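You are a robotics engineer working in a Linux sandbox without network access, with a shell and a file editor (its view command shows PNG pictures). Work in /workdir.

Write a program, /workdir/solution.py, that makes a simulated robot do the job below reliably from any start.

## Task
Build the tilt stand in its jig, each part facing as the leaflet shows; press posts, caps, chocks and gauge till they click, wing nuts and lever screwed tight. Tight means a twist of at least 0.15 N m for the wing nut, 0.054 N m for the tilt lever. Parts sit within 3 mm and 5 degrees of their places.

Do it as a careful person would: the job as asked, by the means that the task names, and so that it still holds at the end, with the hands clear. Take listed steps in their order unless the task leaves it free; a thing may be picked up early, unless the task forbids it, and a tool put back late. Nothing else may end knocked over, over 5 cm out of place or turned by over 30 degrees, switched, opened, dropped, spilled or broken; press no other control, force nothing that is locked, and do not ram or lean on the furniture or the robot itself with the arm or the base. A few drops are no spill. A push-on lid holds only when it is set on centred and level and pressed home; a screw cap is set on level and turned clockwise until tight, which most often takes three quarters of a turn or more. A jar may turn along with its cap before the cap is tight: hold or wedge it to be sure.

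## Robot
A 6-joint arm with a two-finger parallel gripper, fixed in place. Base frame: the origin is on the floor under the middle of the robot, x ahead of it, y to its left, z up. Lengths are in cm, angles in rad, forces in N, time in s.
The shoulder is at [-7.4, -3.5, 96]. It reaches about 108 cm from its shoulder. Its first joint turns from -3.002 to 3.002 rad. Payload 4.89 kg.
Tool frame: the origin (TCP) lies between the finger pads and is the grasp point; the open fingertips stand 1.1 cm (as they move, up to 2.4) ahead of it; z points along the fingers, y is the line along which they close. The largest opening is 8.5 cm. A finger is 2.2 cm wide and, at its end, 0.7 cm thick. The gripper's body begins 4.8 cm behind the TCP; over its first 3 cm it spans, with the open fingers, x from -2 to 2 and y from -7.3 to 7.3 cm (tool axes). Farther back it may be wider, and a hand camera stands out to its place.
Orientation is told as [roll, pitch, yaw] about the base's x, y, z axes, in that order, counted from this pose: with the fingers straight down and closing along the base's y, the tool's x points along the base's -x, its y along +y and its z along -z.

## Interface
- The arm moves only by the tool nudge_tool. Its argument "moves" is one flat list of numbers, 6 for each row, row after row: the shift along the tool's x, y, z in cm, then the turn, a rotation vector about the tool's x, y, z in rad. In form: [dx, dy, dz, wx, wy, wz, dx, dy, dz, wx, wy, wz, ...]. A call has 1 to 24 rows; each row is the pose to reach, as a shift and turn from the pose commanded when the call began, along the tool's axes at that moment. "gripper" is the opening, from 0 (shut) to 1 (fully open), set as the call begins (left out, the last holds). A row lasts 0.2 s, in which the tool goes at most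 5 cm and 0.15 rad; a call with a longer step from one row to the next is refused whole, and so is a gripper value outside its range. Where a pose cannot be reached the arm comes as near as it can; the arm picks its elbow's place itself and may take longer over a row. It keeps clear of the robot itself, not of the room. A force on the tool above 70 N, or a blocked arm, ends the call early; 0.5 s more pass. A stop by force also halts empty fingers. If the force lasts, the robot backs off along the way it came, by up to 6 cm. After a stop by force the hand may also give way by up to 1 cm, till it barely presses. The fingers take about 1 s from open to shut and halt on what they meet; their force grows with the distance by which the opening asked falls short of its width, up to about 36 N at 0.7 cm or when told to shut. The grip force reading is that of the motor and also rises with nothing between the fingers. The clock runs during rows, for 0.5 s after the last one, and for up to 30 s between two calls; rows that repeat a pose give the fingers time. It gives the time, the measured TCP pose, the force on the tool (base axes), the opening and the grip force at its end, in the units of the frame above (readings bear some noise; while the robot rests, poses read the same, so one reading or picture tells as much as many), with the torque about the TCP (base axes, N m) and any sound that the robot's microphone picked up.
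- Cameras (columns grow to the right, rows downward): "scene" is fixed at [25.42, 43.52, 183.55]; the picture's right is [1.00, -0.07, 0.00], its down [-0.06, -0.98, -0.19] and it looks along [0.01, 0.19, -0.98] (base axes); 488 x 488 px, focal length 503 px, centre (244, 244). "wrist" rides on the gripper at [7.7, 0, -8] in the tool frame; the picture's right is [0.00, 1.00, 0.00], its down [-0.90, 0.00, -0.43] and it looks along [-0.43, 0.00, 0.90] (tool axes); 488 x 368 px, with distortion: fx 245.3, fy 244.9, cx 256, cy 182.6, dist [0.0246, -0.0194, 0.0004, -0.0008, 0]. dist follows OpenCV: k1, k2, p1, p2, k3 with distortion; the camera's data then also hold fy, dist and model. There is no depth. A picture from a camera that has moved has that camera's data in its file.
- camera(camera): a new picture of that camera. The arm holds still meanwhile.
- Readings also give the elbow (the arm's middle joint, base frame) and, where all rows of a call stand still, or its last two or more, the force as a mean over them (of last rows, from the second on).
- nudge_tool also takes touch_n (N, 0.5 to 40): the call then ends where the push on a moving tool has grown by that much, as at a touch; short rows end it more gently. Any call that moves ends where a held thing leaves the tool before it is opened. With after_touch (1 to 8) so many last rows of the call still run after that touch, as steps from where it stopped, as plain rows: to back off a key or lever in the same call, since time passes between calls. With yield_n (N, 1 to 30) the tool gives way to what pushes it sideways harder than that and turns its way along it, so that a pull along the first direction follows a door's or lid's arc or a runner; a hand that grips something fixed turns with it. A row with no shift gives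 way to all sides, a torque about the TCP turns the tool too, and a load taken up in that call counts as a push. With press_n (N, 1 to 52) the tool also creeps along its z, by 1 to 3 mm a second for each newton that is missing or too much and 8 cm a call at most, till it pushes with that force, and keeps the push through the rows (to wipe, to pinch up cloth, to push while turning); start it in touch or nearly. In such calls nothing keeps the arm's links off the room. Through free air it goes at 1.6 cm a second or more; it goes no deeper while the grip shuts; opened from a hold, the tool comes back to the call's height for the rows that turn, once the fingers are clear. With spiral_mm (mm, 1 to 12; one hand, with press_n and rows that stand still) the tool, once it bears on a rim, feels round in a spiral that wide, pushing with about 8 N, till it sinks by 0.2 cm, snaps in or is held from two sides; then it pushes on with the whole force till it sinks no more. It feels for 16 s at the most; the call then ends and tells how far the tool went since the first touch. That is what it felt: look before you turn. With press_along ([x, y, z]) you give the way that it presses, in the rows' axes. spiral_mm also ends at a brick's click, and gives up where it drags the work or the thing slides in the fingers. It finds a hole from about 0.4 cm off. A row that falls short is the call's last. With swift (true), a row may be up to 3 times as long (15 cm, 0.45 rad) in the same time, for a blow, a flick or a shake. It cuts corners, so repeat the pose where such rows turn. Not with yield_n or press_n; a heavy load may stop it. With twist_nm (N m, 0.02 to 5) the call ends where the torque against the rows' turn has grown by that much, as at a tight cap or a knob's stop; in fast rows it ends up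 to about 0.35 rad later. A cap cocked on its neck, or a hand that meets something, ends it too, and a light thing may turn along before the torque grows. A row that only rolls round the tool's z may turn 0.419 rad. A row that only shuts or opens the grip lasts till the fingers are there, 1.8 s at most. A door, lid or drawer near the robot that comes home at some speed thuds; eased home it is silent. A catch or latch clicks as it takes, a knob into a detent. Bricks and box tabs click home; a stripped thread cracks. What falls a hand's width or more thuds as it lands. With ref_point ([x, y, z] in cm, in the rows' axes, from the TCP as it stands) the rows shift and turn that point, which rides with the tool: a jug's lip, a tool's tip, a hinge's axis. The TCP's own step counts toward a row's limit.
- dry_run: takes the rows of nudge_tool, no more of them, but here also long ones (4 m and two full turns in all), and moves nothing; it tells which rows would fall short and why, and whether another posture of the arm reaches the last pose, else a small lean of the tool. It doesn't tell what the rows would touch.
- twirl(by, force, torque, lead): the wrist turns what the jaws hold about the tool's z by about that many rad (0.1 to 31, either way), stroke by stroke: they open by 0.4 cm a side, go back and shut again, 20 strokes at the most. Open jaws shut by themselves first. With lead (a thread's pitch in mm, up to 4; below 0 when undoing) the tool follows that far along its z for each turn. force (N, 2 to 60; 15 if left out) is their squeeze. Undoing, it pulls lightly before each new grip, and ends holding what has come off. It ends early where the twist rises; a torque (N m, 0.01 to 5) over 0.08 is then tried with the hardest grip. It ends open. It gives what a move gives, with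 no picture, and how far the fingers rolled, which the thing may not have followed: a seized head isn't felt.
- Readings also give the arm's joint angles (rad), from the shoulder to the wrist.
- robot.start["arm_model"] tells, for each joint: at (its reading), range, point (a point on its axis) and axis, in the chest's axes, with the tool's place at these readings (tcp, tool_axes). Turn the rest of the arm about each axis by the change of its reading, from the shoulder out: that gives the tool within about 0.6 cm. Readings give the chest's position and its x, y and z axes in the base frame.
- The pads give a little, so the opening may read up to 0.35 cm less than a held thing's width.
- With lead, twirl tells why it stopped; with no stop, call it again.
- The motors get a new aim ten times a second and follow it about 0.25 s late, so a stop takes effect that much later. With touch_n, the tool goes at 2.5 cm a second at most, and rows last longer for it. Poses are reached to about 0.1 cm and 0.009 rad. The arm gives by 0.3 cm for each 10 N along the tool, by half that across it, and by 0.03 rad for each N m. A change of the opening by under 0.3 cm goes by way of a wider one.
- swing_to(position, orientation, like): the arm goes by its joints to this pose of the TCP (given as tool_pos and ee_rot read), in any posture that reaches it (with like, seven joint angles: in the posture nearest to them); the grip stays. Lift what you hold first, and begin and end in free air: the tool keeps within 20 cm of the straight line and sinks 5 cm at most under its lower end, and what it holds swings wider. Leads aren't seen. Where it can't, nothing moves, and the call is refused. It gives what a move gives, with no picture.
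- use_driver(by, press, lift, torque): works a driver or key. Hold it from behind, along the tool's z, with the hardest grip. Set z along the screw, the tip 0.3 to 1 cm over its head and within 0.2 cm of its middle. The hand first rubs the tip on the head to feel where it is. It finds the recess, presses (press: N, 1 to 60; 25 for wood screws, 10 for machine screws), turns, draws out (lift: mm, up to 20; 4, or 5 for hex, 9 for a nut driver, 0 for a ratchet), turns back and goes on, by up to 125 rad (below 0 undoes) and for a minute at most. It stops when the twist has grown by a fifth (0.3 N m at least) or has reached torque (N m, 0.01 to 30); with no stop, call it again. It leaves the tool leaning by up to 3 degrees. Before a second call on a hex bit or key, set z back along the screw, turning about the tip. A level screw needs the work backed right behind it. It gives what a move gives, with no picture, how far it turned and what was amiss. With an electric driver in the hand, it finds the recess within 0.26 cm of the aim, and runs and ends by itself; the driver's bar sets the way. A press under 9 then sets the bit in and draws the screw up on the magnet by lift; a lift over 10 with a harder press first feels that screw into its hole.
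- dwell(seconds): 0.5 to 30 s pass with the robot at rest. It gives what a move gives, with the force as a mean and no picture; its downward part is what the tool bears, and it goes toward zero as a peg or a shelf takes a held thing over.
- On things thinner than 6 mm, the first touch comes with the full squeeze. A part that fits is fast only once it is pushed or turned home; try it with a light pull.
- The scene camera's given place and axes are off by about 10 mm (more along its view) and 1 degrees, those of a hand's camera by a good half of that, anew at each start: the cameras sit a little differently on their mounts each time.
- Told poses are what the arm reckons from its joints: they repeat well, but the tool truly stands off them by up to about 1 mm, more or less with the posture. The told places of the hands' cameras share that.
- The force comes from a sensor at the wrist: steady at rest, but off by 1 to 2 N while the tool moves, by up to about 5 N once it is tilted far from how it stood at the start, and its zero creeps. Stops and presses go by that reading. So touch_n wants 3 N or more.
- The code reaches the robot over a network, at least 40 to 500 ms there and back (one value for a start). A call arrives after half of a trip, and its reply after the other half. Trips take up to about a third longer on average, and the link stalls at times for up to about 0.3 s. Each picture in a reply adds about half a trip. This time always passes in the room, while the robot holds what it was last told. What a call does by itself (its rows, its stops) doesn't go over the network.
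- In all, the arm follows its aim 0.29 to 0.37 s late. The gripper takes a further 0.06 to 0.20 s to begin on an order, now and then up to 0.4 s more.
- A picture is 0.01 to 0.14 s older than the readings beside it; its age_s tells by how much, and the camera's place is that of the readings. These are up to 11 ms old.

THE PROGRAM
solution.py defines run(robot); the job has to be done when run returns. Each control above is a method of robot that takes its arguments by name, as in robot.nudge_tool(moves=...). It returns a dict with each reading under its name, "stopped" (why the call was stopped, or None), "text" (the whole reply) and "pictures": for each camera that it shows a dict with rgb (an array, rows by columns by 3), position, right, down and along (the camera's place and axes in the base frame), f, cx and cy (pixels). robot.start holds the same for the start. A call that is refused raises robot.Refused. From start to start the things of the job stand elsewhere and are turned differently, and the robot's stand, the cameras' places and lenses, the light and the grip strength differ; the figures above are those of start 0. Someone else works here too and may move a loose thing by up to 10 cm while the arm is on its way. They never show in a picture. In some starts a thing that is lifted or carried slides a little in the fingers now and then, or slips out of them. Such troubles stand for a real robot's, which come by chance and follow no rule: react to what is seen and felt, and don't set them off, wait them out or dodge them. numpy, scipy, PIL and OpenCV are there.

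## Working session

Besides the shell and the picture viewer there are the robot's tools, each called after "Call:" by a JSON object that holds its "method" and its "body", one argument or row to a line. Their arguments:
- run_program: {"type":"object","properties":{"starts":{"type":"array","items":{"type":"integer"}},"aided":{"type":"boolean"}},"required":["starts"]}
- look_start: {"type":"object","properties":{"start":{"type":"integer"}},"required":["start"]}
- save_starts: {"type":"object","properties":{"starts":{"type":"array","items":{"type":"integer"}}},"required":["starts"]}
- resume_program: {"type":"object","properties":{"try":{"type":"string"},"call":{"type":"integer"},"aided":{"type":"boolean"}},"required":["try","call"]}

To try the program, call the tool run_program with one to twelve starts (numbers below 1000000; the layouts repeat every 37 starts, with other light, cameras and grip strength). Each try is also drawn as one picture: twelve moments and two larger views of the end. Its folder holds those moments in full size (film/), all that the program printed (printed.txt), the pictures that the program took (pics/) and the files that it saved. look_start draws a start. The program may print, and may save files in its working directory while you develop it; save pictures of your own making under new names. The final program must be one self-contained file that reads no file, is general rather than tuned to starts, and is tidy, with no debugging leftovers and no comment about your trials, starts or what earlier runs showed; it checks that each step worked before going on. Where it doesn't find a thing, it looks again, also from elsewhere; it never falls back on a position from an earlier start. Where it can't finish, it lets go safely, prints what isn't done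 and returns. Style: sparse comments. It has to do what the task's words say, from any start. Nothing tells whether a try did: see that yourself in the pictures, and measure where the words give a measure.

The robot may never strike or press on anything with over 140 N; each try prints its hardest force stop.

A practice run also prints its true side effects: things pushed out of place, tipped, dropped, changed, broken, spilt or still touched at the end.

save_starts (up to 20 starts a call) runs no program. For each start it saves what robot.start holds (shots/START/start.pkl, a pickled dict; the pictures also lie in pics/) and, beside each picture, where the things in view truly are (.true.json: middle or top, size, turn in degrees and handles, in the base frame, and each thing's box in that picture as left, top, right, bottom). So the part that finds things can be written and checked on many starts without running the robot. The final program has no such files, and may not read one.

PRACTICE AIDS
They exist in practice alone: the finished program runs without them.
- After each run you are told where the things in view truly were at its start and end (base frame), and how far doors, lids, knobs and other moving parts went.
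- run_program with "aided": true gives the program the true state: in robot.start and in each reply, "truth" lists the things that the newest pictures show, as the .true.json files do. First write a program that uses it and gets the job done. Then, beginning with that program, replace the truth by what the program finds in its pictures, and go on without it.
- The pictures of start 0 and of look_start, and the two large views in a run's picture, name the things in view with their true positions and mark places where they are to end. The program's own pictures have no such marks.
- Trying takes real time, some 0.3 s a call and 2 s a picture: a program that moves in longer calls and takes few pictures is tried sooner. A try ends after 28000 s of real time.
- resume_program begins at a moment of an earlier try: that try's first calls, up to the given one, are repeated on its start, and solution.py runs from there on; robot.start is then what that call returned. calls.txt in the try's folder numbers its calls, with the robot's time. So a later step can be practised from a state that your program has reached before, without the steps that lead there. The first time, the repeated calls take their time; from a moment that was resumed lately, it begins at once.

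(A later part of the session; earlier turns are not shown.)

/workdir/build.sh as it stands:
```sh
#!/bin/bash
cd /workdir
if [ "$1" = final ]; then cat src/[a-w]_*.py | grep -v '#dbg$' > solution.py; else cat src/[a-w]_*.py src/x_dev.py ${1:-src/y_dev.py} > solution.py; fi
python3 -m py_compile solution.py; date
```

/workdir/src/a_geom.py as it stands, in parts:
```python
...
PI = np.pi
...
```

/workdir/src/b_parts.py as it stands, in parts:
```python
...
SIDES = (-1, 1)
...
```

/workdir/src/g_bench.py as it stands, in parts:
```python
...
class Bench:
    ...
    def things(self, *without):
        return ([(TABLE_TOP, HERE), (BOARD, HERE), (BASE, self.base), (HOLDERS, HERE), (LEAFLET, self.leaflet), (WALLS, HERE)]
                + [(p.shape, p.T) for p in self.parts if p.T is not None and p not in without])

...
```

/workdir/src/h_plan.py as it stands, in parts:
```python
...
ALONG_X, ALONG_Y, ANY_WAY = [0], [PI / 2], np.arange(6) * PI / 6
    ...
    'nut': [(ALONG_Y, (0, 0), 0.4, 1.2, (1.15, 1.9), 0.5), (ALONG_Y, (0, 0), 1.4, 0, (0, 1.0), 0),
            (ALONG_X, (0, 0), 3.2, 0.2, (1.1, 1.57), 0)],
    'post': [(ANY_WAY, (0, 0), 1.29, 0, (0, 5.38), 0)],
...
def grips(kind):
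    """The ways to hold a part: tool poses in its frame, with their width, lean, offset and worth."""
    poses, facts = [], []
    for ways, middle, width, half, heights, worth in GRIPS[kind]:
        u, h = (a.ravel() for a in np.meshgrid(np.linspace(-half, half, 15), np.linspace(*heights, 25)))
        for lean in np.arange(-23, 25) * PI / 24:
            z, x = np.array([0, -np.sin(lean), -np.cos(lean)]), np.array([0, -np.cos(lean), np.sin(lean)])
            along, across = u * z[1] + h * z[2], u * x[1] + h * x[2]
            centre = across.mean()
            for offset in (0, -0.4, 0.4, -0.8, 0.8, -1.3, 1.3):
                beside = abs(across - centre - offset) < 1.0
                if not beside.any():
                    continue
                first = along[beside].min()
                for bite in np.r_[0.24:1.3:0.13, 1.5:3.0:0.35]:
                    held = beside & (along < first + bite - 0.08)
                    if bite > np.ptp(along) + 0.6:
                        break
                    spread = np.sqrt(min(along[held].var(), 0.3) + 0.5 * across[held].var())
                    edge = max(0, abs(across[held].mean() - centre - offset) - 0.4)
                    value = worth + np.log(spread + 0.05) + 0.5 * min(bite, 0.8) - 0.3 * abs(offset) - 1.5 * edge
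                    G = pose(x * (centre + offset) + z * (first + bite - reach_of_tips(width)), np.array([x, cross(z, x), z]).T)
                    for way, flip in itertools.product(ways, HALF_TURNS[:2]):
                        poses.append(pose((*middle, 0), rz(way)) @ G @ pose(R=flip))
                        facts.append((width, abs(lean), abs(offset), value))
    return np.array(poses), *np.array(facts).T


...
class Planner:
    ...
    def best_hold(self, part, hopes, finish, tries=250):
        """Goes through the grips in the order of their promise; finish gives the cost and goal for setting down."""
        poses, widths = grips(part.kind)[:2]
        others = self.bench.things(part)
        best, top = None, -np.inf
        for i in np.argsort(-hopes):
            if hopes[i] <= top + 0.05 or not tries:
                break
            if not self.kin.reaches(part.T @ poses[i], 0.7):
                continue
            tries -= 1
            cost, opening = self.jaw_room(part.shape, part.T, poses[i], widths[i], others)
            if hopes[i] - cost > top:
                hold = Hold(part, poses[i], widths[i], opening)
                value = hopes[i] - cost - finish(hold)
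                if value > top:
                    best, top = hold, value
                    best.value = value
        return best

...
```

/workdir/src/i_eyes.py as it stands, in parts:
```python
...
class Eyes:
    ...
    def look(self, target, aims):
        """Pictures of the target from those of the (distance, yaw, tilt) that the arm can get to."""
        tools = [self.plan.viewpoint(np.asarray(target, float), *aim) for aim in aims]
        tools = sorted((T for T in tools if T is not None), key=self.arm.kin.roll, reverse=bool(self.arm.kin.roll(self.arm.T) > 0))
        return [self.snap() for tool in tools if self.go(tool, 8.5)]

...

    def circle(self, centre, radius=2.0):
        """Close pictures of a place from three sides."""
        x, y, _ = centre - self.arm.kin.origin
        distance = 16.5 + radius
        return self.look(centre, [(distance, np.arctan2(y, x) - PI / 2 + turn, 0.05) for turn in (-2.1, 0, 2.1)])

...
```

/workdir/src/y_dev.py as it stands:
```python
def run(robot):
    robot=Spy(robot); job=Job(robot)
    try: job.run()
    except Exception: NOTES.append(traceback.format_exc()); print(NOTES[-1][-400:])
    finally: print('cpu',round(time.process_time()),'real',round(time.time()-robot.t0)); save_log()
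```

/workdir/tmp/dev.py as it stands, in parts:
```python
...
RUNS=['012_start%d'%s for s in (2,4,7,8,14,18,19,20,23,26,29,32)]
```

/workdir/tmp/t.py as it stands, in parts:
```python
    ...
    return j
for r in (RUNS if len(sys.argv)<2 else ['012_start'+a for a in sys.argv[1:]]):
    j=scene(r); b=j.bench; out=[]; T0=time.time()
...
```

```bash
cd /workdir && (python3 - <<'E' > tmp/o1.txt 2>&1 &
import sys; sys.argv=['x']
src=open('/workdir/tmp/t.py').read().replace("(RUNS if","(RUNS[:6] if")
exec(src)
E
python3 - <<'E' > tmp/o2.txt 2>&1
import sys; sys.argv=['x']
src=open('/workdir/tmp/t.py').read().replace("(RUNS if","(RUNS[6:] if")
exec(src)
E
wait); cat tmp/o1.txt tmp/o2.txt
```

```text
012_start2 19s washer w1.8 o1.2 v-1.9 s0.00>0.00 t0.00>0.00 3s | washer w1.8 o1.2 v-1.8 s0.00>0.00 t0.00>0.00 4s | platform w0.57 o1.2 v0.2 s0.13>0.13 t0.00>0.00 1s | chock w1.6 o1.2 v-1.3 s0.13>0.13 t0.00>0.00 2s | chock w1.6 o1.2 v-0.6 s0.64>0.00 t0.64>0.00 0s
012_start4 []
012_start4 8s washer w1.8 o1.2 v-1.8 s0.00>0.00 t0.00>0.00 3s | washer w1.8 o1.2 v-1.8 s0.00>0.00 t0.00>0.00 3s | RE nut w3.2 o2.2 v-2.8 s0.29>1.15 t1.58>0.42 0s | cap w3.58 o1.2 v-2.3 s1.18>0.39 t1.57>0.00 0s
012_start7 []
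012_start7 11s washer w1.8 o1.2 v-1.8 s0.00>0.00 t0.00>0.00 3s | washer w1.8 o1.2 v-1.8 s0.00>0.00 t0.00>0.00 3s | RE cap w1.38 o1.2 v-0.9 s0.52>1.05 t3.14>1.57 1s | cap w1.38 o1.2 v-1.3 s1.18>0.39 t1.57>0.00 0s | RE cap w1.38 o1.2 v-0.9 s0.52>1.05 t3.14>1.57 1s | RE cap w1.38 o1.2 v-0.5 s0.79>0.57 t1.57>0.22 1s
012_start8 ['chock d0.20 dt7']
012_start8 10s washer w1.8 o1.2 v-1.8 s0.00>0.00 t0.00>0.00 3s | washer w1.8 o1.2 v-1.8 s0.00>0.00 t0.00>0.00 4s | FAIL right wing nut [-35.1 4.8 -0.9] t0.00 | platform w0.57 o1.2 v0.2 s0.13>0.13 t0.00>0.00 0s | cap w3.58 o1.2 v-2.3 s1.18>0.39 t1.57>0.00 0s | RE chock w3.5 o1.2 v-1.4 s0.51>1.18 t1.68>0.00 0s
012_start14 11s washer w1.8 o1.2 v-1.8 s0.00>0.00 t0.00>0.00 3s | washer w1.8 o1.2 v-1.8 s0.00>0.00 t0.00>0.00 4s | platform w0.62 o2.2 v-0.7 s0.13>0.13 t0.00>0.00 0s | cap w1.38 o1.2 v-1.3 s0.65>0.00 t0.65>0.00 3s | RE lever w2.22 o1.2 v-0.1 s0.26>0.26 t0.00>0.00 0s
012_start18 []
012_start18 9s RE cap w3.58 o1.2 v-1.5 s0.65>0.70 t1.57>0.22 1s | chock w3.5 o1.2 v-0.6 s0.13>0.13 t0.00>0.00 0s | RE lever w0.78 o0.7 v-3.7 s0.59>1.18 t1.48>0.00 0s
012_start19 []
012_start19 15s washer w1.8 o1.2 v-1.9 s0.00>0.00 t0.00>0.00 3s | platform w0.57 o1.2 v-0.1 s0.39>0.39 t0.00>0.00 1s | RE cap w1.38 o1.2 v-0.4 s0.14>0.57 t0.65>0.22 1s
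012_start20 []
012_start20 8s washer w1.8 o1.2 v-1.8 s0.00>0.00 t0.00>0.00 3s | cap w3.58 o0.7 v-2.8 s0.97>0.26 t1.18>0.00 0s | RE lever w2.22 o1.2 v-0.1 s0.26>0.26 t0.00>0.00 0s
012_start23 []
012_start23 7s washer w1.8 o1.2 v-1.9 s0.00>0.00 t0.00>0.00 3s | platform w0.57 o1.2 v-0.1 s0.39>0.39 t0.00>0.00 0s | RE gauge w1.98 o1.2 v-0.4 s0.65>0.92 t1.57>0.00 0s
012_start26 []
012_start26 10s upright w1.4 o1.2 v0.2 s0.19>0.00 t0.19>0.00 0s | washer w1.8 o1.2 v-1.8 s0.00>0.00 t0.00>0.00 4s | platform w0.57 o1.2 v-0.3 s0.52>0.52 t0.00>0.00 0s | RE cap w1.38 o1.2 v-0.9 s0.52>1.05 t3.14>1.57 1s | RE cap w1.38 o1.2 v-0.5 s0.79>0.57 t1.57>0.22 1s
012_start29 []
012_start29 7s RE upright w2.8 o1.2 v-0.8 s0.52>1.05 t1.57>0.00 0s
012_start32 []
012_start32 6s nut w0.4 o1.2 v-0.2 s0.55>0.00 t0.55>0.00 0s | platform w0.62 o2.2 v-0.7 s0.13>0.13 t0.00>0.00 0s | cap w3.58 o1.2 v-2.4 s1.18>0.39 t1.57>0.00 0s
```

```bash
cd /workdir && cat > tmp/ed.py <<'E'
def sub(f,a,b):
    s=open('/workdir/src/'+f).read(); assert a in s,(f,a); open('/workdir/src/'+f,'w').write(s.replace(a,b))
def between(f,a,b,new):
    s=open('/workdir/src/'+f).read(); i=s.index(a); j=s.index(b,i) if b else len(s); open('/workdir/src/'+f,'w').write(s[:i]+new+s[j:])
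E
python3 - <<'E'
exec(open('/workdir/tmp/ed.py').read())
between('i_eyes.py','    def circle(','        others = self.bench.things(part)\n        best = polish','''    def circle(self, centre, radius=2.0, along=None):
        """Close pictures of a place from three sides: evenly spread, or along a direction and square to it."""
        outward = centre - self.arm.kin.origin
        x, y, _ = outward if along is None else along * np.sign(along @ outward)
        spread, tilt = (2.1, 0.05) if along is None else (PI / 2, 0.22)
        return self.look(centre, [(16.5 + radius, np.arctan2(y, x) - PI / 2 + turn, tilt) for turn in (-spread, 0, spread)])

    def inspect(self, part):
        """Measures a loose part from close by; tells whether it is there."""
        longest = [axis for axis in part.T[:3, np.argsort(part.shape.lo - part.shape.hi)].T if abs(axis[2]) < 0.8][0]
        views = self.circle(part.centre, part.shape.radius, longest if part.kind in ('cap', 'gauge') else None)
''')
sub('h_plan.py',"""            (ALONG_X, (0, 0), 3.2, 0.2, (1.1, 1.57), 0)],""","""            (ALONG_X, (0, 0), 3.2, 0.2, (1.1, 1.57), 0)] + [(ALONG_Y, (s * 1.2, 0), 0.4, 0.35, (0.9, 1.8), -0.3) for s in SIDES],""")
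sub('h_plan.py',"facts.append((width, abs(lean), abs(offset), value))","facts.append((width, abs(lean), abs(offset) + abs(middle[0]), value))")
E
./build.sh
```

```text
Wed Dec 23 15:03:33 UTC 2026
```

Call:
{"method": "run_program", "body": {
  "starts": [11,14,19,29],
  "aided": true
}}

```text
start 11: the program ran to its end; ended at 580 s after 286 calls; force stops 1, the hardest at 70 N; side effects: ts rest0 is still touched; picture: runs/013_start11/film.png
truly, at the start (base frame, cm): bearing upright middle [33.2, 50.7, 77.1], turned -84.0 degrees; thick washer middle [8.2, 56.5, 76.8], turned 0.0 degrees; bearing upright middle [11.7, 80.3, 78.9], turned -156.0 degrees; thick washer middle [8.2, 62.7, 76.8], turned 0.0 degrees; tilt platform middle [55.3, 75.4, 78.0], turned 0.0 degrees; wing nut middle [20.9, 53.8, 76.7], turned -78.0 degrees; rest post middle [50.0, 57.5, 78.5], turned 0.0 degrees; wing nut middle [3.3, 82.6, 76.7], turned -75.0 degrees; rest post middle [55.0, 57.5, 78.5], turned 0.0 degrees; bearing cap middle [10.8, 50.6, 74.7], turned 88.0 degrees; wheel chock middle [-2.9, 75.3, 74.8], turned -92.0 degrees; bearing cap middle [2.0, 55.4, 76.5], turned -139.0 degrees; wheel chock middle [27.5, 56.5, 76.6], turned 97.0 degrees; angle gauge middle [22.1, 79.3, 77.3], turned -165.0 degrees; tilt lever middle [58.9, 63.2, 79.2], turned 164.0 degrees; stand base middle [34.0, 66.5, 77.3], turned 0.0 degrees
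truly, at the end (base frame, cm): bearing upright middle [25.3, 67.7, 81.1], turned -1.0 degrees; thick washer middle [42.8, 70.8, 77.9], turned 142.0 degrees; bearing upright middle [42.9, 67.3, 80.3], turned -1.0 degrees; tilt platform middle [55.3, 75.4, 78.0], turned 0.0 degrees; wing nut middle [25.3, 71.2, 79.8], turned -153.0 degrees; rest post middle [29.4, 60.8, 81.0], turned 97.0 degrees; wing nut middle [42.9, 70.9, 79.0], turned -169.0 degrees; rest post middle [55.0, 57.5, 78.5], turned 0.0 degrees; bearing cap middle [10.8, 50.6, 74.7], turned 88.0 degrees; wheel chock middle [-2.9, 75.3, 74.8], turned -92.0 degrees; bearing cap middle [2.0, 55.4, 76.5], turned -139.0 degrees; wheel chock middle [27.5, 56.5, 76.6], turned 97.0 degrees; angle gauge middle [22.1, 79.3, 77.3], turned -165.0 degrees; tilt lever middle [58.9, 63.2, 79.2], turned 164.0 degrees; stand base middle [33.9, 65.7, 78.3], turned -1.0 degrees; blue project board middle [34.0, 69.0, 75.8], turned 0.0 degrees
Stopped: insertion failed. Not done: left post, right post, platform, left cap, right cap, left chock, right chock, gauge, lever
cpu 36 real 1286

start 14: the program ran to its end; ended at 751 s after 391 calls; force stops 0; side effects: ts keeper0 on the floor; ts rest1 is still touched; picture: runs/013_start14/film.png
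truly, at the start (base frame, cm): bearing upright middle [14.1, 88.1, 78.9], turned 6.0 degrees; thick washer middle [13.2, 61.5, 76.8], turned 0.0 degrees; bearing upright middle [6.2, 75.1, 78.9], turned 77.0 degrees; thick washer middle [13.2, 67.7, 76.8], turned 0.0 degrees; tilt platform middle [60.3, 80.4, 78.0], turned 0.0 degrees; wing nut middle [2.5, 81.1, 74.9], turned 26.0 degrees; rest post middle [55.0, 62.5, 78.5], turned 0.0 degrees; wing nut middle [30.4, 56.4, 74.9], turned -10.0 degrees; rest post middle [60.0, 62.5, 78.5], turned 0.0 degrees; bearing cap middle [26.5, 56.7, 75.7], turned -177.0 degrees; wheel chock middle [24.6, 78.2, 76.6], turned 106.0 degrees; bearing cap middle [15.8, 80.6, 76.5], turned -112.0 degrees; wheel chock middle [30.6, 84.5, 76.6], turned 20.0 degrees; angle gauge middle [0.5, 60.6, 75.5], turned 64.0 degrees; tilt lever middle [45.4, 86.2, 79.2], turned -88.0 degrees
truly, at the end (base frame, cm): bearing upright middle [40.8, 68.4, 79.8], turned 7.0 degrees; bearing upright middle [58.3, 70.3, 79.8], turned 6.0 degrees; thick washer middle [40.4, 72.0, 77.6], turned -2.0 degrees; tilt platform middle [70.0, 79.0, 78.0], turned 6.0 degrees; wing nut middle [57.9, 73.9, 78.7], turned -159.0 degrees; rest post middle [45.8, 62.1, 79.4], turned -179.0 degrees; wing nut middle [40.4, 72.0, 78.7], turned 30.0 degrees; rest post middle [43.8, 66.2, 79.8], turned 36.0 degrees; wheel chock middle [34.7, 73.0, 76.6], turned 112.0 degrees; bearing cap middle [25.8, 74.4, 76.5], turned -106.0 degrees; wheel chock middle [40.0, 79.9, 76.6], turned 26.0 degrees; angle gauge middle [0.5, 60.6, 75.5], turned 64.0 degrees; tilt lever middle [54.5, 83.1, 79.2], turned -82.0 degrees; stand base middle [49.8, 67.7, 77.3], turned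 6.0 degrees; blue project board middle [49.5, 70.3, 75.8], turned 6.0 degrees; tilt stand leaflet middle [40.5, 104.9, 87.3], turned 7.0 degrees
Stopped: insertion failed. Not done: right post, platform, left cap, right cap, left chock, right chock, gauge, lever
cpu 126 real 1531

start 19: the program ran to its end; ended at 445 s after 260 calls; force stops 0; side effects: none; picture: runs/013_start19/film.png
truly, at the start (base frame, cm): bearing upright middle [56.9, 73.7, 78.9], turned 96.0 degrees; thick washer middle [42.2, 51.8, 76.8], turned -45.0 degrees; bearing upright middle [59.1, 60.5, 78.9], turned -114.0 degrees; thick washer middle [46.6, 56.2, 76.8], turned -45.0 degrees; tilt platform middle [88.9, 31.9, 78.0], turned -45.0 degrees; wing nut middle [50.3, 42.8, 76.7], turned 119.0 degrees; rest post middle [72.5, 23.0, 78.5], turned -45.0 degrees; wing nut middle [39.2, 47.0, 74.9], turned 149.0 degrees; rest post middle [76.0, 19.4, 78.5], turned -45.0 degrees; bearing cap middle [64.8, 71.3, 75.7], turned 135.0 degrees; wheel chock middle [37.6, 63.9, 74.8], turned -12.0 degrees; bearing cap middle [57.6, 52.0, 76.5], turned 39.0 degrees; wheel chock middle [46.5, 67.1, 76.6], turned -56.0 degrees; angle gauge middle [66.8, 57.3, 77.3], turned -116.0 degrees; tilt lever middle [81.7, 6.2, 77.4], turned -70.0 degrees
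truly, at the end (base frame, cm): bearing upright middle [74.9, 35.6, 79.8], turned -45.0 degrees; thick washer middle [41.5, 51.5, 76.6], turned -75.0 degrees; bearing upright middle [62.4, 48.0, 79.8], turned -45.0 degrees; thick washer middle [65.0, 50.6, 77.6], turned 156.0 degrees; tilt platform middle [88.9, 31.9, 78.0], turned -45.0 degrees; wing nut middle [50.3, 42.8, 76.7], turned 119.0 degrees; rest post middle [72.5, 23.0, 78.5], turned -45.0 degrees; wing nut middle [39.2, 47.0, 74.9], turned 149.0 degrees; rest post middle [76.0, 19.4, 78.5], turned -45.0 degrees; bearing cap middle [64.8, 71.3, 75.7], turned 135.0 degrees; wheel chock middle [37.6, 63.9, 74.8], turned -12.0 degrees; bearing cap middle [57.6, 52.0, 76.5], turned 39.0 degrees; wheel chock middle [46.5, 67.1, 76.6], turned -56.0 degrees; angle gauge middle [66.8, 57.3, 77.3], turned -116.0 degrees; tilt lever middle [81.7, 6.2, 77.4], turned -70.0 degrees; stand base middle [67.5, 40.7, 77.3], turned -45.0 degrees
Stopped: no hold on a washer. Not done: right washer, left wing nut, right wing nut, left post, right post, platform, left cap, right cap, left chock, right chock, gauge, lever
cpu 47 real 717

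start 29: the program ran to its end; ended at 476 s after 274 calls; force stops 0; side effects: none; picture: runs/013_start29/film.png
truly, at the start (base frame, cm): bearing upright middle [28.1, 57.2, 77.1], turned 77.0 degrees; thick washer middle [38.7, 48.3, 76.8], turned -45.0 degrees; bearing upright middle [43.9, 72.3, 74.8], turned -39.0 degrees; thick washer middle [43.1, 52.7, 76.8], turned -45.0 degrees; tilt platform middle [86.4, 25.5, 78.0], turned -35.0 degrees; wing nut middle [48.4, 35.1, 76.7], turned -30.0 degrees; rest post middle [68.9, 19.4, 78.5], turned -45.0 degrees; wing nut middle [48.3, 54.9, 76.7], turned 137.0 degrees; rest post middle [72.5, 15.9, 78.5], turned -45.0 degrees; bearing cap middle [59.8, 56.2, 76.5], turned -165.0 degrees; wheel chock middle [75.8, 48.1, 76.6], turned -32.0 degrees; bearing cap middle [78.4, 40.9, 76.5], turned 148.0 degrees; wheel chock middle [37.8, 64.6, 74.8], turned -38.0 degrees; angle gauge middle [55.0, 69.7, 77.3], turned -148.0 degrees; tilt lever middle [76.9, 2.1, 77.4], turned 35.0 degrees; stand base middle [64.0, 37.1, 77.3], turned -45.0 degrees
truly, at the end (base frame, cm): bearing upright middle [58.9, 44.5, 79.8], turned -44.0 degrees; bearing upright middle [71.4, 32.1, 79.8], turned -45.0 degrees; thick washer middle [45.2, 51.8, 75.9], turned 134.0 degrees; tilt platform middle [86.4, 25.5, 78.0], turned -35.0 degrees; wing nut middle [48.4, 35.1, 76.7], turned -30.0 degrees; rest post middle [68.9, 19.4, 78.5], turned -45.0 degrees; wing nut middle [48.3, 54.9, 76.7], turned 137.0 degrees; rest post middle [72.5, 15.9, 78.5], turned -45.0 degrees; bearing cap middle [59.8, 56.2, 76.5], turned -165.0 degrees; wheel chock middle [75.8, 48.1, 76.6], turned -31.0 degrees; bearing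 cap middle [78.4, 40.9, 76.5], turned 148.0 degrees; wheel chock middle [37.8, 64.6, 74.8], turned -38.0 degrees; angle gauge middle [55.0, 69.7, 77.3], turned -148.0 degrees; tilt lever middle [76.9, 2.1, 77.4], turned 35.0 degrees; stand base middle [64.0, 37.1, 77.3], turned -45.0 degrees; blue project board middle [65.8, 38.9, 75.8], turned -45.0 degrees
Stopped: no hold on a washer. Not done: left washer, right washer, left wing nut, right wing nut, left post, right post, platform, left cap, right cap, left chock, right chock, gauge, lever
cpu 46 real 781
```

```bash
cd /workdir && grep -v "spot \|stroke [0-4]" runs/013_start11/notes.txt | cut -c1-190
```

```text
28 t50    > stopped in row 12: the force on the tool changed by as much as was asked; the commanded pose now lies on the row's line, as far along as the tool got
28 t50 sound True -0.032 [-0.199 -0.4 0.5]
35 t60 inspect upright 378 0.85 9 [-0.792 -15.818 1.302] 0.001
35 t60 plan True 1.4 2.6 2.6 value 0.255 slant 0.001 0 G [0 -0 6.218] to [-8.85 0 0.8] 0
37 t65 last look [-0.037 0.01 0.021 0.003 -0 0] 153 184
41 t71 grip upright 1.4 1.4 -0.006 -0.012 [0.18 -0.3 0.48]
44 t77 feel 0 0 [0 0 0 0 0 0]
44 t77 host [0.015 0.018 0.039 -0 -0.001 -0.001] [347 404]
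49 t88    > stopped in row 23: the force on the tool changed by as much as was asked; the commanded pose now lies on the row's line, as far along as the tool got
49 t88 down 0 0.086 2.15 [-0.3 0.2 0.6]
52 t90 FITTED left upright [0.035 -0.019 0.122 0.001 0.001 0.002] [163 191]
58 t99 inspect upright 343 0.81 9 [-22.324 13.851 3.101] 0.001
58 t99 plan True 1.4 2.6 2.6 value 0.255 slant 0.001 0 G [0 -0 6.218] to [8.85 0 0.8] 0
60 t101 last look [-0.01 -0 0.012 0.003 -0 0.001] 155 184
65 t108 grip upright 1.4 1.4 0.024 -0.003 [-0.169 -0.41 -0.18]
69 t117 feel 0 0 [0 0 0 0 0 0]
69 t117 host [-0.047 0.023 0.03 0 0 0.001] [282 332]
74 t127    > stopped in row 23: the force on the tool changed by as much as was asked; the commanded pose now lies on the row's line, as far along as the tool got
74 t127 down 0 0.125 2.15 [-0.2 0.2 0.9]
75 t145    > the tool went since the first touch: [0.01, 0.04, -0.01]
75 t145 spiral 0.105 [0.1 -0.2 7.59]
78 t148 FITTED right upright [-0.044 0.048 0.128 0.003 0.001 -0.001] [150 182]
84 t158 inspect washer 70 0.84 9 [-25.777 -3.789 1.061] 0.018
84 t158 plan True 1.8 3 3 value -1.906 slant 0.018 0 G [0 0 2.389] to [-8.85 5.2 2.02] 0
86 t163 last look [-0.017 0.016 0.005 0.001 -0.001 0] 37 47
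89 t168 grip washer 1.8 1.71 0.005 -0.019 [-0.16 0.19 0.3]
92 t173 feel 0 0 [0 0 0 0 0 0]
92 t173 host [-0.002 -0.064 0.071 -0 0.001 0.003] [225 273]
97 t181 down 0 -0.045 0.93 [-0 0.1 0.5]
100 t184 FITTED left washer [-0.015 -0.001 0.042 -0 -0 0] [34 44]
106 t193 inspect washer 67 0.82 9 [-25.763 -9.989 1.051] 0.015
106 t193 plan True 1.8 3 3 value -1.976 slant 0.015 0 G [0 0 2.389] to [8.85 5.2 2.02] 0
108 t202 last look [0.013 0.013 0.006 -0 -0.001 0.001] 38 47
113 t210 grip washer 1.8 1.67 -0.03 -0.017 [0.19 -0.12 0.09]
117 t218 feel 0 0 [0 0 0 0 0 0]
117 t218 host [0.018 -0.037 0.071 0 -0.001 0.001] [226 261]
122 t225    > stopped in row 7: the force on the tool changed by as much as was asked; the commanded pose now lies on the row's line, as far along as the tool got
122 t225 down 0 0.849 0.93 [0.3 -0.1 0.8]
124 t226 feel 0 0 [0 0 0 0 0 0]
124 t226 host [0.021 -0.057 0.066 0 -0.001 0.002] [225 262]
129 t234    > stopped in row 8: the force on the tool changed by as much as was asked; the commanded pose now lies on the row's line, as far along as the tool got
129 t234 down 1 0.724 0.93 [-0.1 -0 -0.2]
130 t252    > the tool went since the first touch: [-0.04, 0.02, 0.0]
130 t252 spiral -0.416 [-0.571 0.479 7.53] [-0.128 0.074]
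133 t255 FITTED right washer [0.038 0.054 0.086 -0 -0.001 -0.001] [36 46]
139 t263 inspect nut 120 0.86 9 [-13.086 -12.683 0.95] 0
139 t263 plan True 0.4 1.6 1.6 value -0.041 slant 0 0 G [-0 0 3.859] to [-8.85 5.2 1.87] 0
141 t267 last look [0.016 -0.022 0.005 0 0.001 -0] 58 70
148 t277 grip nut 0.4 0.4 -0.046 0 [-0.02 -0.14 0.22]
152 t290 feel 0 0 [0 0 0 0 0 0]
152 t290 host [0.039 -0.018 0.079 -0.002 -0 -0] [227 264]
157 t298    > stopped in row 10: the force on the tool changed by as much as was asked; the commanded pose now lies on the row's line, as far along as the tool got
157 t298 down 0 0.609 1.08 [0.099 0.8 0.8]
158 t302 started 0.499 [1.697 1.903 4.5] [-0.11 -0.03 0.03]
176 t368    > stopped in row 3: the torque grew by the amount asked; the commanded pose is now the measured one
176 t368 stroke 5 True -2.69 -0.121 0.4 [0.202 -1.2 -0.5] [0.03 0.06 -0.17]
177 t370 tighten -2.64 [-0 0.1 -0.1] [-0.01 -0.02 0.19]
178 t371 tighten -2.569 [-0.301 0.5 -0.2] [-0.03 -0.05 0.17]
179 t373 tighten -2.499 [0.199 0.8 -0.1] [-0.09 0.01 0.23]
182 t376 FITTED left wing nut [0.056 -0.004 0.062 -0.001 0.001 0.008] [63 78]
188 t384 inspect nut 118 0.82 9 [-30.681 16.112 0.948] 0
188 t384 plan True 0.4 1.6 1.6 value -0.041 slant 0 0 G [-0 0 3.859] to [8.85 5.2 1.87] 0
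190 t386 last look [0.03 -0.01 0.006 0 0.002 -0.002] 62 70
194 t393 grip nut 0.4 0.4 -0.02 -0 [-0.221 0.37 -0.03]
198 t405 feel 0 0 [0 0 0 0 0 0]
198 t405 host [0 0.004 0.09 -0.001 0 -0.004] [261 291]
203 t412    > stopped in row 10: the force on the tool changed by as much as was asked; the commanded pose now lies on the row's line, as far along as the tool got
203 t412 down 0 0.618 1.08 [-0.001 0.6 0.5]
204 t417 started 0.528 [0.099 0.4 2.8] [-0.03 0.01 0.02]
222 t483    > stopped in row 3: the torque grew by the amount asked; the commanded pose is now the measured one
222 t483 stroke 5 True -2.65 -0.092 0.4 [-0.2 0.1 0.5] [0.01 0.04 -0.14]
223 t484 tighten -2.625 [-0.5 0.199 0] [-0.05 -0.06 0.16]
224 t486 tighten -2.557 [-0.1 0.3 -0.2] [-0.04 -0.03 0.18]
225 t487 tighten -2.486 [-0.501 0.699 0] [-0.1 -0.06 0.22]
226 t489 tighten -2.418 [-0.1 0.3 -0.1] [-0.02 -0.02 0.26]
229 t492 FITTED right wing nut [-0.019 -0.019 0.099 0.001 0.001 0.006] [58 71]
235 t500 inspect post 65 0.78 1.169 [16.005 -8.983 2.689] 0
235 t500 plan True 1.29 2.49 2.49 value -0.115 slant 0 0 G [0 0 5.649] to [-4.53 -5.2 0.8] 0
237 t503 last look [-0.053 0.029 -0.004 -0.001 -0.001 -0.003] 41 50
244 t512 grip post 1.29 1.27 -0.006 -0.029 [0.019 0.47 -0.05]
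247 t518 feel 0 0 [0 0 0 0 0 0]
247 t518 host [-0.009 0.038 0.081 -0.001 -0.001 -0.004] [263 299]
252 t526    > heard: snap | stopped in row 13: the force on the tool changed by as much as was asked; the commanded pose now lies on the row's line, as far along as the tool got
252 t526 down 0 0.026 0.97 [-0.1 0.1 0.5]
253 t528 press 15 0.016 [-1.765 -2.953 13.53] 0
254 t530 press 30 -0.024 [-2.442 -4.844 26.17] 0
255 t532 press 45 -1.293 [-1.073 -4.202 30.32] 0
257 t533 feel 0 0 [0 0 0 0 0 0]
257 t533 host [0.01 -0.039 0.014 -0 0 -0.007] [97 223]
262 t542 down 1 -0.109 0.97 [-0.4 0.099 -3.7]
263 t544 press 15 -0.449 [-0.997 -1.872 9.46] 0
264 t545 press 30 -0.569 [-0.976 -2.292 22.27] 0
265 t547 press 45 -1.378 [-1.605 -3.373 32.85] 0
267 t549 feel 0 0 [0 0 0 0 0 0]
267 t549 host [0.042 -0.013 0.007 0 0 -0.009] [77 242]
272 t558 down 2 -0.09 0.97 [-0.999 -0.502 -0.4]
273 t559 press 15 -0.99 [-3.497 -1.586 1.7] 0
274 t561 press 30 -1.12 [-4.309 -6.777 21.84] 0
275 t562    > stops so far: 1, the hardest at 70 N | stopped in row 4: the force on the tool passed its limit at 70 N (the readings are from after the stop); the commanded pose is now the me
275 t562 press 45 -1.349 [-3.554 -9.976 32.25] 0
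276 t564    > stops so far: 1, the hardest at 70 N
277 t564 feel 0 0 [0 0 0 0 0 0]
277 t564 host [-0.012 -0.107 -0.004 0 0 0.003] [95 215]
278 t566    > stops so far: 1, the hardest at 70 N
279 t567    > stops so far: 1, the hardest at 70 N
280 t568    > stops so far: 1, the hardest at 70 N
281 t569    > stops so far: 1, the hardest at 70 N
282 t573    > stops so far: 1, the hardest at 70 N
282 t573 down 3 -0.051 0.97 [-0.699 -0.701 -0.6]
283 t574    > stops so far: 1, the hardest at 70 N
283 t574 press 15 -1.081 [0.1 -0.14 0.45] 0
284 t576    > stops so far: 1, the hardest at 70 N
284 t576 press 30 -1.351 [0.648 -4.679 20.15] 0
285 t578    > stops so far: 1, the hardest at 70 N
285 t578 press 45 -1.381 [-1.776 -8.993 38.87] 0
286 t580    > stops so far: 1, the hardest at 70 N
```

```bash
cd /workdir && grep -v "spot \|stroke [1-5]" runs/013_start14/notes.txt | cut -c1-170 | head -120
```

```text
28 t50    > stopped in row 11: the force on the tool changed by as much as was asked; the commanded pose now lies on the row's line, as far along as the tool got
28 t50 sound True 0.063 [0.601 0.499 0.7]
35 t61 inspect upright 392 0.8 9 [-24.866 16.588 3.095] 0
35 t61 plan True 1.4 2.6 2.6 value 0.255 slant 0 0 G [0 -0 6.218] to [-8.85 0 0.8] 0
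37 t65 last look [0.004 0.019 -0.007 0.001 -0 -0.002] 167 203
44 t74 grip upright 1.4 1.4 0.045 -0.019 [-0.04 -0.17 0.2]
47 t78 feel 0 0 [0 0 0 0 0 0]
47 t78 host [0.04 0.018 0.026 0 -0.001 -0.001] [338 370]
52 t88    > stopped in row 23: the force on the tool changed by as much as was asked; the commanded pose now lies on the row's line, as far along as the tool got
52 t88 down 0 0.071 2.15 [-0.299 0.4 0.2]
55 t91 FITTED left upright [0.052 0.008 0.104 0.002 -0.003 -0.001] [160 200]
61 t100 inspect upright 351 0.81 9 [-32.749 3.596 3.099] 0.001
61 t100 plan True 1.4 2.6 2.6 value 0.255 slant 0.001 0 G [0 -0 5.868] to [8.85 0 0.8] 0
63 t104 last look [0.002 0.012 0.013 0.002 -0.001 0.001] 168 204
69 t112 grip upright 1.4 1.4 0.021 0.005 [-0.089 0.46 0.61]
72 t117 feel 0 0 [0 0 0 0 0 0]
72 t117 host [-0.006 -0.012 0.058 0.001 0 -0] [300 324]
77 t128    > stopped in row 23: the force on the tool changed by as much as was asked; the commanded pose now lies on the row's line, as far along as the tool got
77 t128 down 0 0.077 2.15 [0 0.3 0.9]
80 t131 FITTED right upright [-0.083 -0.061 0.113 0.001 -0.002 0.001] [161 201]
86 t140 inspect washer 71 0.8 9 [-25.795 -3.754 1.027] 0.038
86 t140 plan True 1.8 3 3 value -1.887 slant 0.038 0 G [0 0 2.389] to [-8.85 5.2 2.02] 0
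88 t146 last look [-0.002 0.01 0.01 0 0.002 -0] 42 52
92 t152 grip washer 1.8 1.68 -0.009 0.011 [-0.25 -0.14 0.28]
95 t156 feel 0 0 [0 0 0 0 0 0]
95 t156 host [0.022 -0.026 0.054 -0 0.001 -0.001] [190 240]
100 t164 down 0 -0.077 0.93 [-0.5 0.301 0]
103 t167 FITTED left washer [-0.021 0.045 0.13 0 0.001 0] [39 49]
109 t176 inspect washer 72 0.81 9 [-25.793 -9.964 1.021] 0.019
109 t176 plan True 1.8 3 3 value -1.911 slant 0.019 0 G [0 0 2.389] to [8.85 5.2 2.02] 0
111 t181 last look [0.007 0.014 0.006 -0.001 0.001 -0] 43 52
118 t190 grip washer 1.8 1.68 0.028 0.041 [-0.43 0.261 -0.17]
122 t200 feel 0 0 [0 0 0 0 0 0]
122 t200 host [-0.01 -0.003 0.013 -0 -0 -0.001] [112 129]
127 t207 down 0 -0.036 0.93 [-0.5 0.201 0.1]
130 t210 FITTED right washer [0.086 0.034 0.093 -0.001 0.001 -0.001] [39 49]
136 t220 inspect nut 112 0.72 9 [-8.583 -15.048 -0.854] 0
136 t220 plan True 0.4 1.1 1.6 value -0.873 slant 0 0 G [-0 0 3.859] to [-8.85 5.2 1.87] 0
138 t225 last look [0.029 0.006 0.007 0 0.001 -0.004] 60 84
146 t235 grip nut 0.4 0.39 -0.025 0.028 [-0.03 0.11 -0.01]
149 t240 feel 0 0 [0 0 0 0 0 0]
149 t240 host [0.052 -0.022 0.038 -0.001 0 -0] [232 247]
154 t248    > stopped in row 10: the force on the tool changed by as much as was asked; the commanded pose now lies on the row's line, as far along as the tool got
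154 t248 down 0 0.695 1.08 [0.601 0.399 0.9]
155 t253 started 0.595 [-0.4 0.101 5.1] [-0.05 -0.04 0.02]
158 t265 stroke 0 False 2.943 0.345 0.39 [-0.8 -0.099 0.1] [0.03 -0.05 0.04]
173 t320    > stopped in row 3: the torque grew by the amount asked; the commanded pose is now the measured one
174 t322 tighten -2.725 [-0.7 0.201 0.4] [0.01 -0.11 0.12]
175 t323 tighten -2.656 [0.501 0.399 0.4] [0.02 0.06 0.12]
176 t325 tighten -2.589 [-0.3 0.2 0.2] [-0.01 -0.07 0.19]
177 t326 tighten -2.522 [-0.399 0.401 0.3] [-0 -0.07 0.19]
178 t328 tighten -2.453 [0.3 0.3 0.9] [0.04 0.01 0.26]
181 t330 FITTED left wing nut [0.076 -0.018 0.099 0.001 0.004 0.01] [68 85]
187 t338 inspect nut 124 0.81 9 [-36.487 9.649 -0.851] 0
187 t338 plan True 0.4 1.6 1.6 value -0.041 slant 0 0 G [-0 0 3.859] to [8.85 5.2 1.87] 0
189 t341 last look [0.028 -0.011 0.003 0 0 -0.004] 75 84
194 t348 grip nut 0.4 0.39 0.015 -0.022 [0.02 0.04 -0.05]
198 t358 feel 0 0 [0 0 0 0 0 0]
198 t358 host [0.028 -0.006 0.081 -0 0 -0.001] [266 312]
203 t365    > stopped in row 11: the force on the tool changed by as much as was asked; the commanded pose now lies on the row's line, as far along as the tool got
203 t365 down 0 0.644 1.08 [-0 -0 0.4]
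204 t370 started 0.554 [-1.1 -0.098 3.9] [-0.06 -0.15 0.02]
207 t382 stroke 0 False 2.948 0.274 0.39 [-0.001 -0.7 0.4] [0.09 -0.02 0.05]
222 t436    > stopped in row 3: the torque grew by the amount asked; the commanded pose is now the measured one
223 t438 tighten -2.742 [-0.001 -0.6 -0.3] [0.06 -0.02 0.11]
224 t440 tighten -2.674 [0.099 -0.6 0.3] [0.05 -0.03 0.16]
225 t441 tighten -2.607 [-0.2 0 -0] [-0.03 -0.06 0.15]
226 t443 tighten -2.537 [0.3 -0.2 0.1] [-0.03 0 0.19]
227 t444 tighten -2.468 [0.2 -0.2 0.2] [0.02 -0 0.24]
230 t447 FITTED right wing nut [-0.006 -0.004 0.166 0.002 0.001 0.004] [70 85]
236 t454 inspect post 65 0.75 0.864 [16.008 -8.975 2.689] 0
236 t454 plan True 1.29 2.49 2.49 value -0.115 slant 0 0 G [0 0 5.299] to [-4.53 -5.2 0.8] 0
238 t457 last look [0.041 0.045 -0.01 -0.002 0.002 0.002] 45 56
246 t468 grip post 1.29 1.29 -0.063 -0.006 [0.31 0.109 -0.45]
250 t476 feel 0 0 [0 0 0 0 0 0]
250 t476 host [0.016 0.066 0.021 -0 -0.001 -0.004] [286 322]
255 t484    > heard: snap | stopped in row 13: the force on the tool changed by as much as was asked; the commanded pose now lies on the row's line, as far along as the t
255 t484 down 0 0.057 0.97 [0.1 0.2 0.7]
256 t486 press 15 0.058 [-1.299 -5.618 13.02] 0
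257 t488 press 30 0.027 [-2.895 -8.895 26.67] 0
258 t489 press 45 -1.123 [-1.649 -5.707 33.25] 0
259 t491    > heard: pop
260 t491 feel 0 0 [0 0 0 0 0 0]
260 t491 host [-0.013 -0.021 0.028 -0.001 -0.001 -0.001] [223 235]
265 t499 down 1 -0.18 0.97 [1.001 0.798 1.5]
266 t501    > heard: snap
266 t501 press 15 -1.111 [1.693 2.057 5.37] 1
269 t504 FITTED left post [0.019 0.031 0.012 0.001 0 0.001] [50 63]
270 t506    > heard: thud, thud, thud
275 t512 inspect post 5 0.33 0
281 t524 inspect post 3 0.33 0
281 t524 gone platform [21.321 8.888 2.272] 86.307 1122.602
287 t540 inspect post 31 0.5 0
335 t622 gone chock [-8.411 13.024 0.874] 22.024 248.853
335 t622 gone chock [-14.446 6.736 0.874] 9.111 276.862
335 t622 gone lever [6.421 14.739 3.389] 10.663 118.198
335 t622 gone cap [-23.221 9.133 0.678] 13.768 194.391
335 t622 gone cap [-12.506 -14.826 -0.178] 7.924 137.072
341 t661 inspect post 64 0.75 1.091 [32.725 -10.208 2.689] 0
341 t661 plan True 1.29 2.49 2.49 value -0.115 slant 0 0 G [0 0 5.299] to [4.53 -5.2 0.8] 0
343 t669 last look [0.019 -0.032 -0.003 0.002 0.002 0.004] 48 56
347 t675 grip post 1.29 1.29 0.015 -0.009 [-0.06 0.04 0.71]
350 t679 feel 0 0 [0 0 0 0 0 0]
350 t679 host [-0.03 0.022 0.004 0 -0 -0.002] [26 295]
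355 t685    > stopped in row 5: the force on the tool changed by as much as was asked; the commanded pose now lies on the row's line, as far along as the tool got
355 t685 down 0 1.242 0.97 [4.904 2.592 -1.1]
356 t687 press 15 1.123 [4.393 1.603 12.59] 0
357 t689 press 30 1.083 [2.148 -1.164 27.22] 0
359 t690 feel 0 0 [0 0 0 0 0 0]
359 t690 host [0.018 0.032 -0.005 0 0 0.001] [32 302]
364 t696    > stopped in row 4: the force on the tool changed by as much as was asked; the commanded pose now lies on the row's line, as far along as the tool got
364 t696 down 1 1.171 0.97 [2.301 0.396 0.6]
365 t702    > the tool went since the first touch: [0.24, -0.06, -1.08] | stopped in row 5: it sank and bears again, or is held from two sides; the commanded pose is now 
365 t702 spiral 0.081 [0.519 -0.911 6.52] [0.228 -0.066]
366 t703 press 15 0.071 [-1.855 -2.807 13.48] 0
367 t705 press 30 0.032 [-2.956 -3.735 26.29] 0
368 t707 press 45 -1.018 [-2.223 -1.716 33.98] 0
370 t708 feel 0 0 [0 0 0 0 0 0]
370 t708 host [-0.056 -0.027 -0.001 0 0 -0] [19 155]
375 t715    > stopped in row 4: the force on the tool changed by as much as was asked; the commanded pose now lies on the row's line, as far along as the tool got
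```

```bash
cd /workdir && ls && wc -l src/*.py && cat build.sh && ls runs | tail -20
```

```text
__pycache__
build.sh
pics
runs
shots
solution.py
src
src_old
start0
tmp
  208 src/a_geom.py
  104 src/b_parts.py
  144 src/c_view.py
  146 src/d_arm.py
   75 src/e_jig.py
  273 src/f_fit.py
  162 src/g_bench.py
  239 src/h_plan.py
  135 src/i_eyes.py
  297 src/j_job.py
   32 src/x_dev.py
   19 src/y_data.py
    5 src/y_dev.py
   48 src/y_exp.py
 1887 total
#!/bin/bash
cd /workdir
if [ "$1" = final ]; then cat src/[a-w]_*.py | grep -v '#dbg$' > solution.py; else cat src/[a-w]_*.py src/x_dev.py ${1:-src/y_dev.py} > solution.py; fi
python3 -m py_compile solution.py; date
011_start15
011_start16
011_start33
011_start34
012_start14
012_start18
012_start19
012_start2
012_start20
012_start23
012_start26
012_start29
012_start32
012_start4
012_start7
012_start8
013_start11
013_start14
013_start19
013_start29
```

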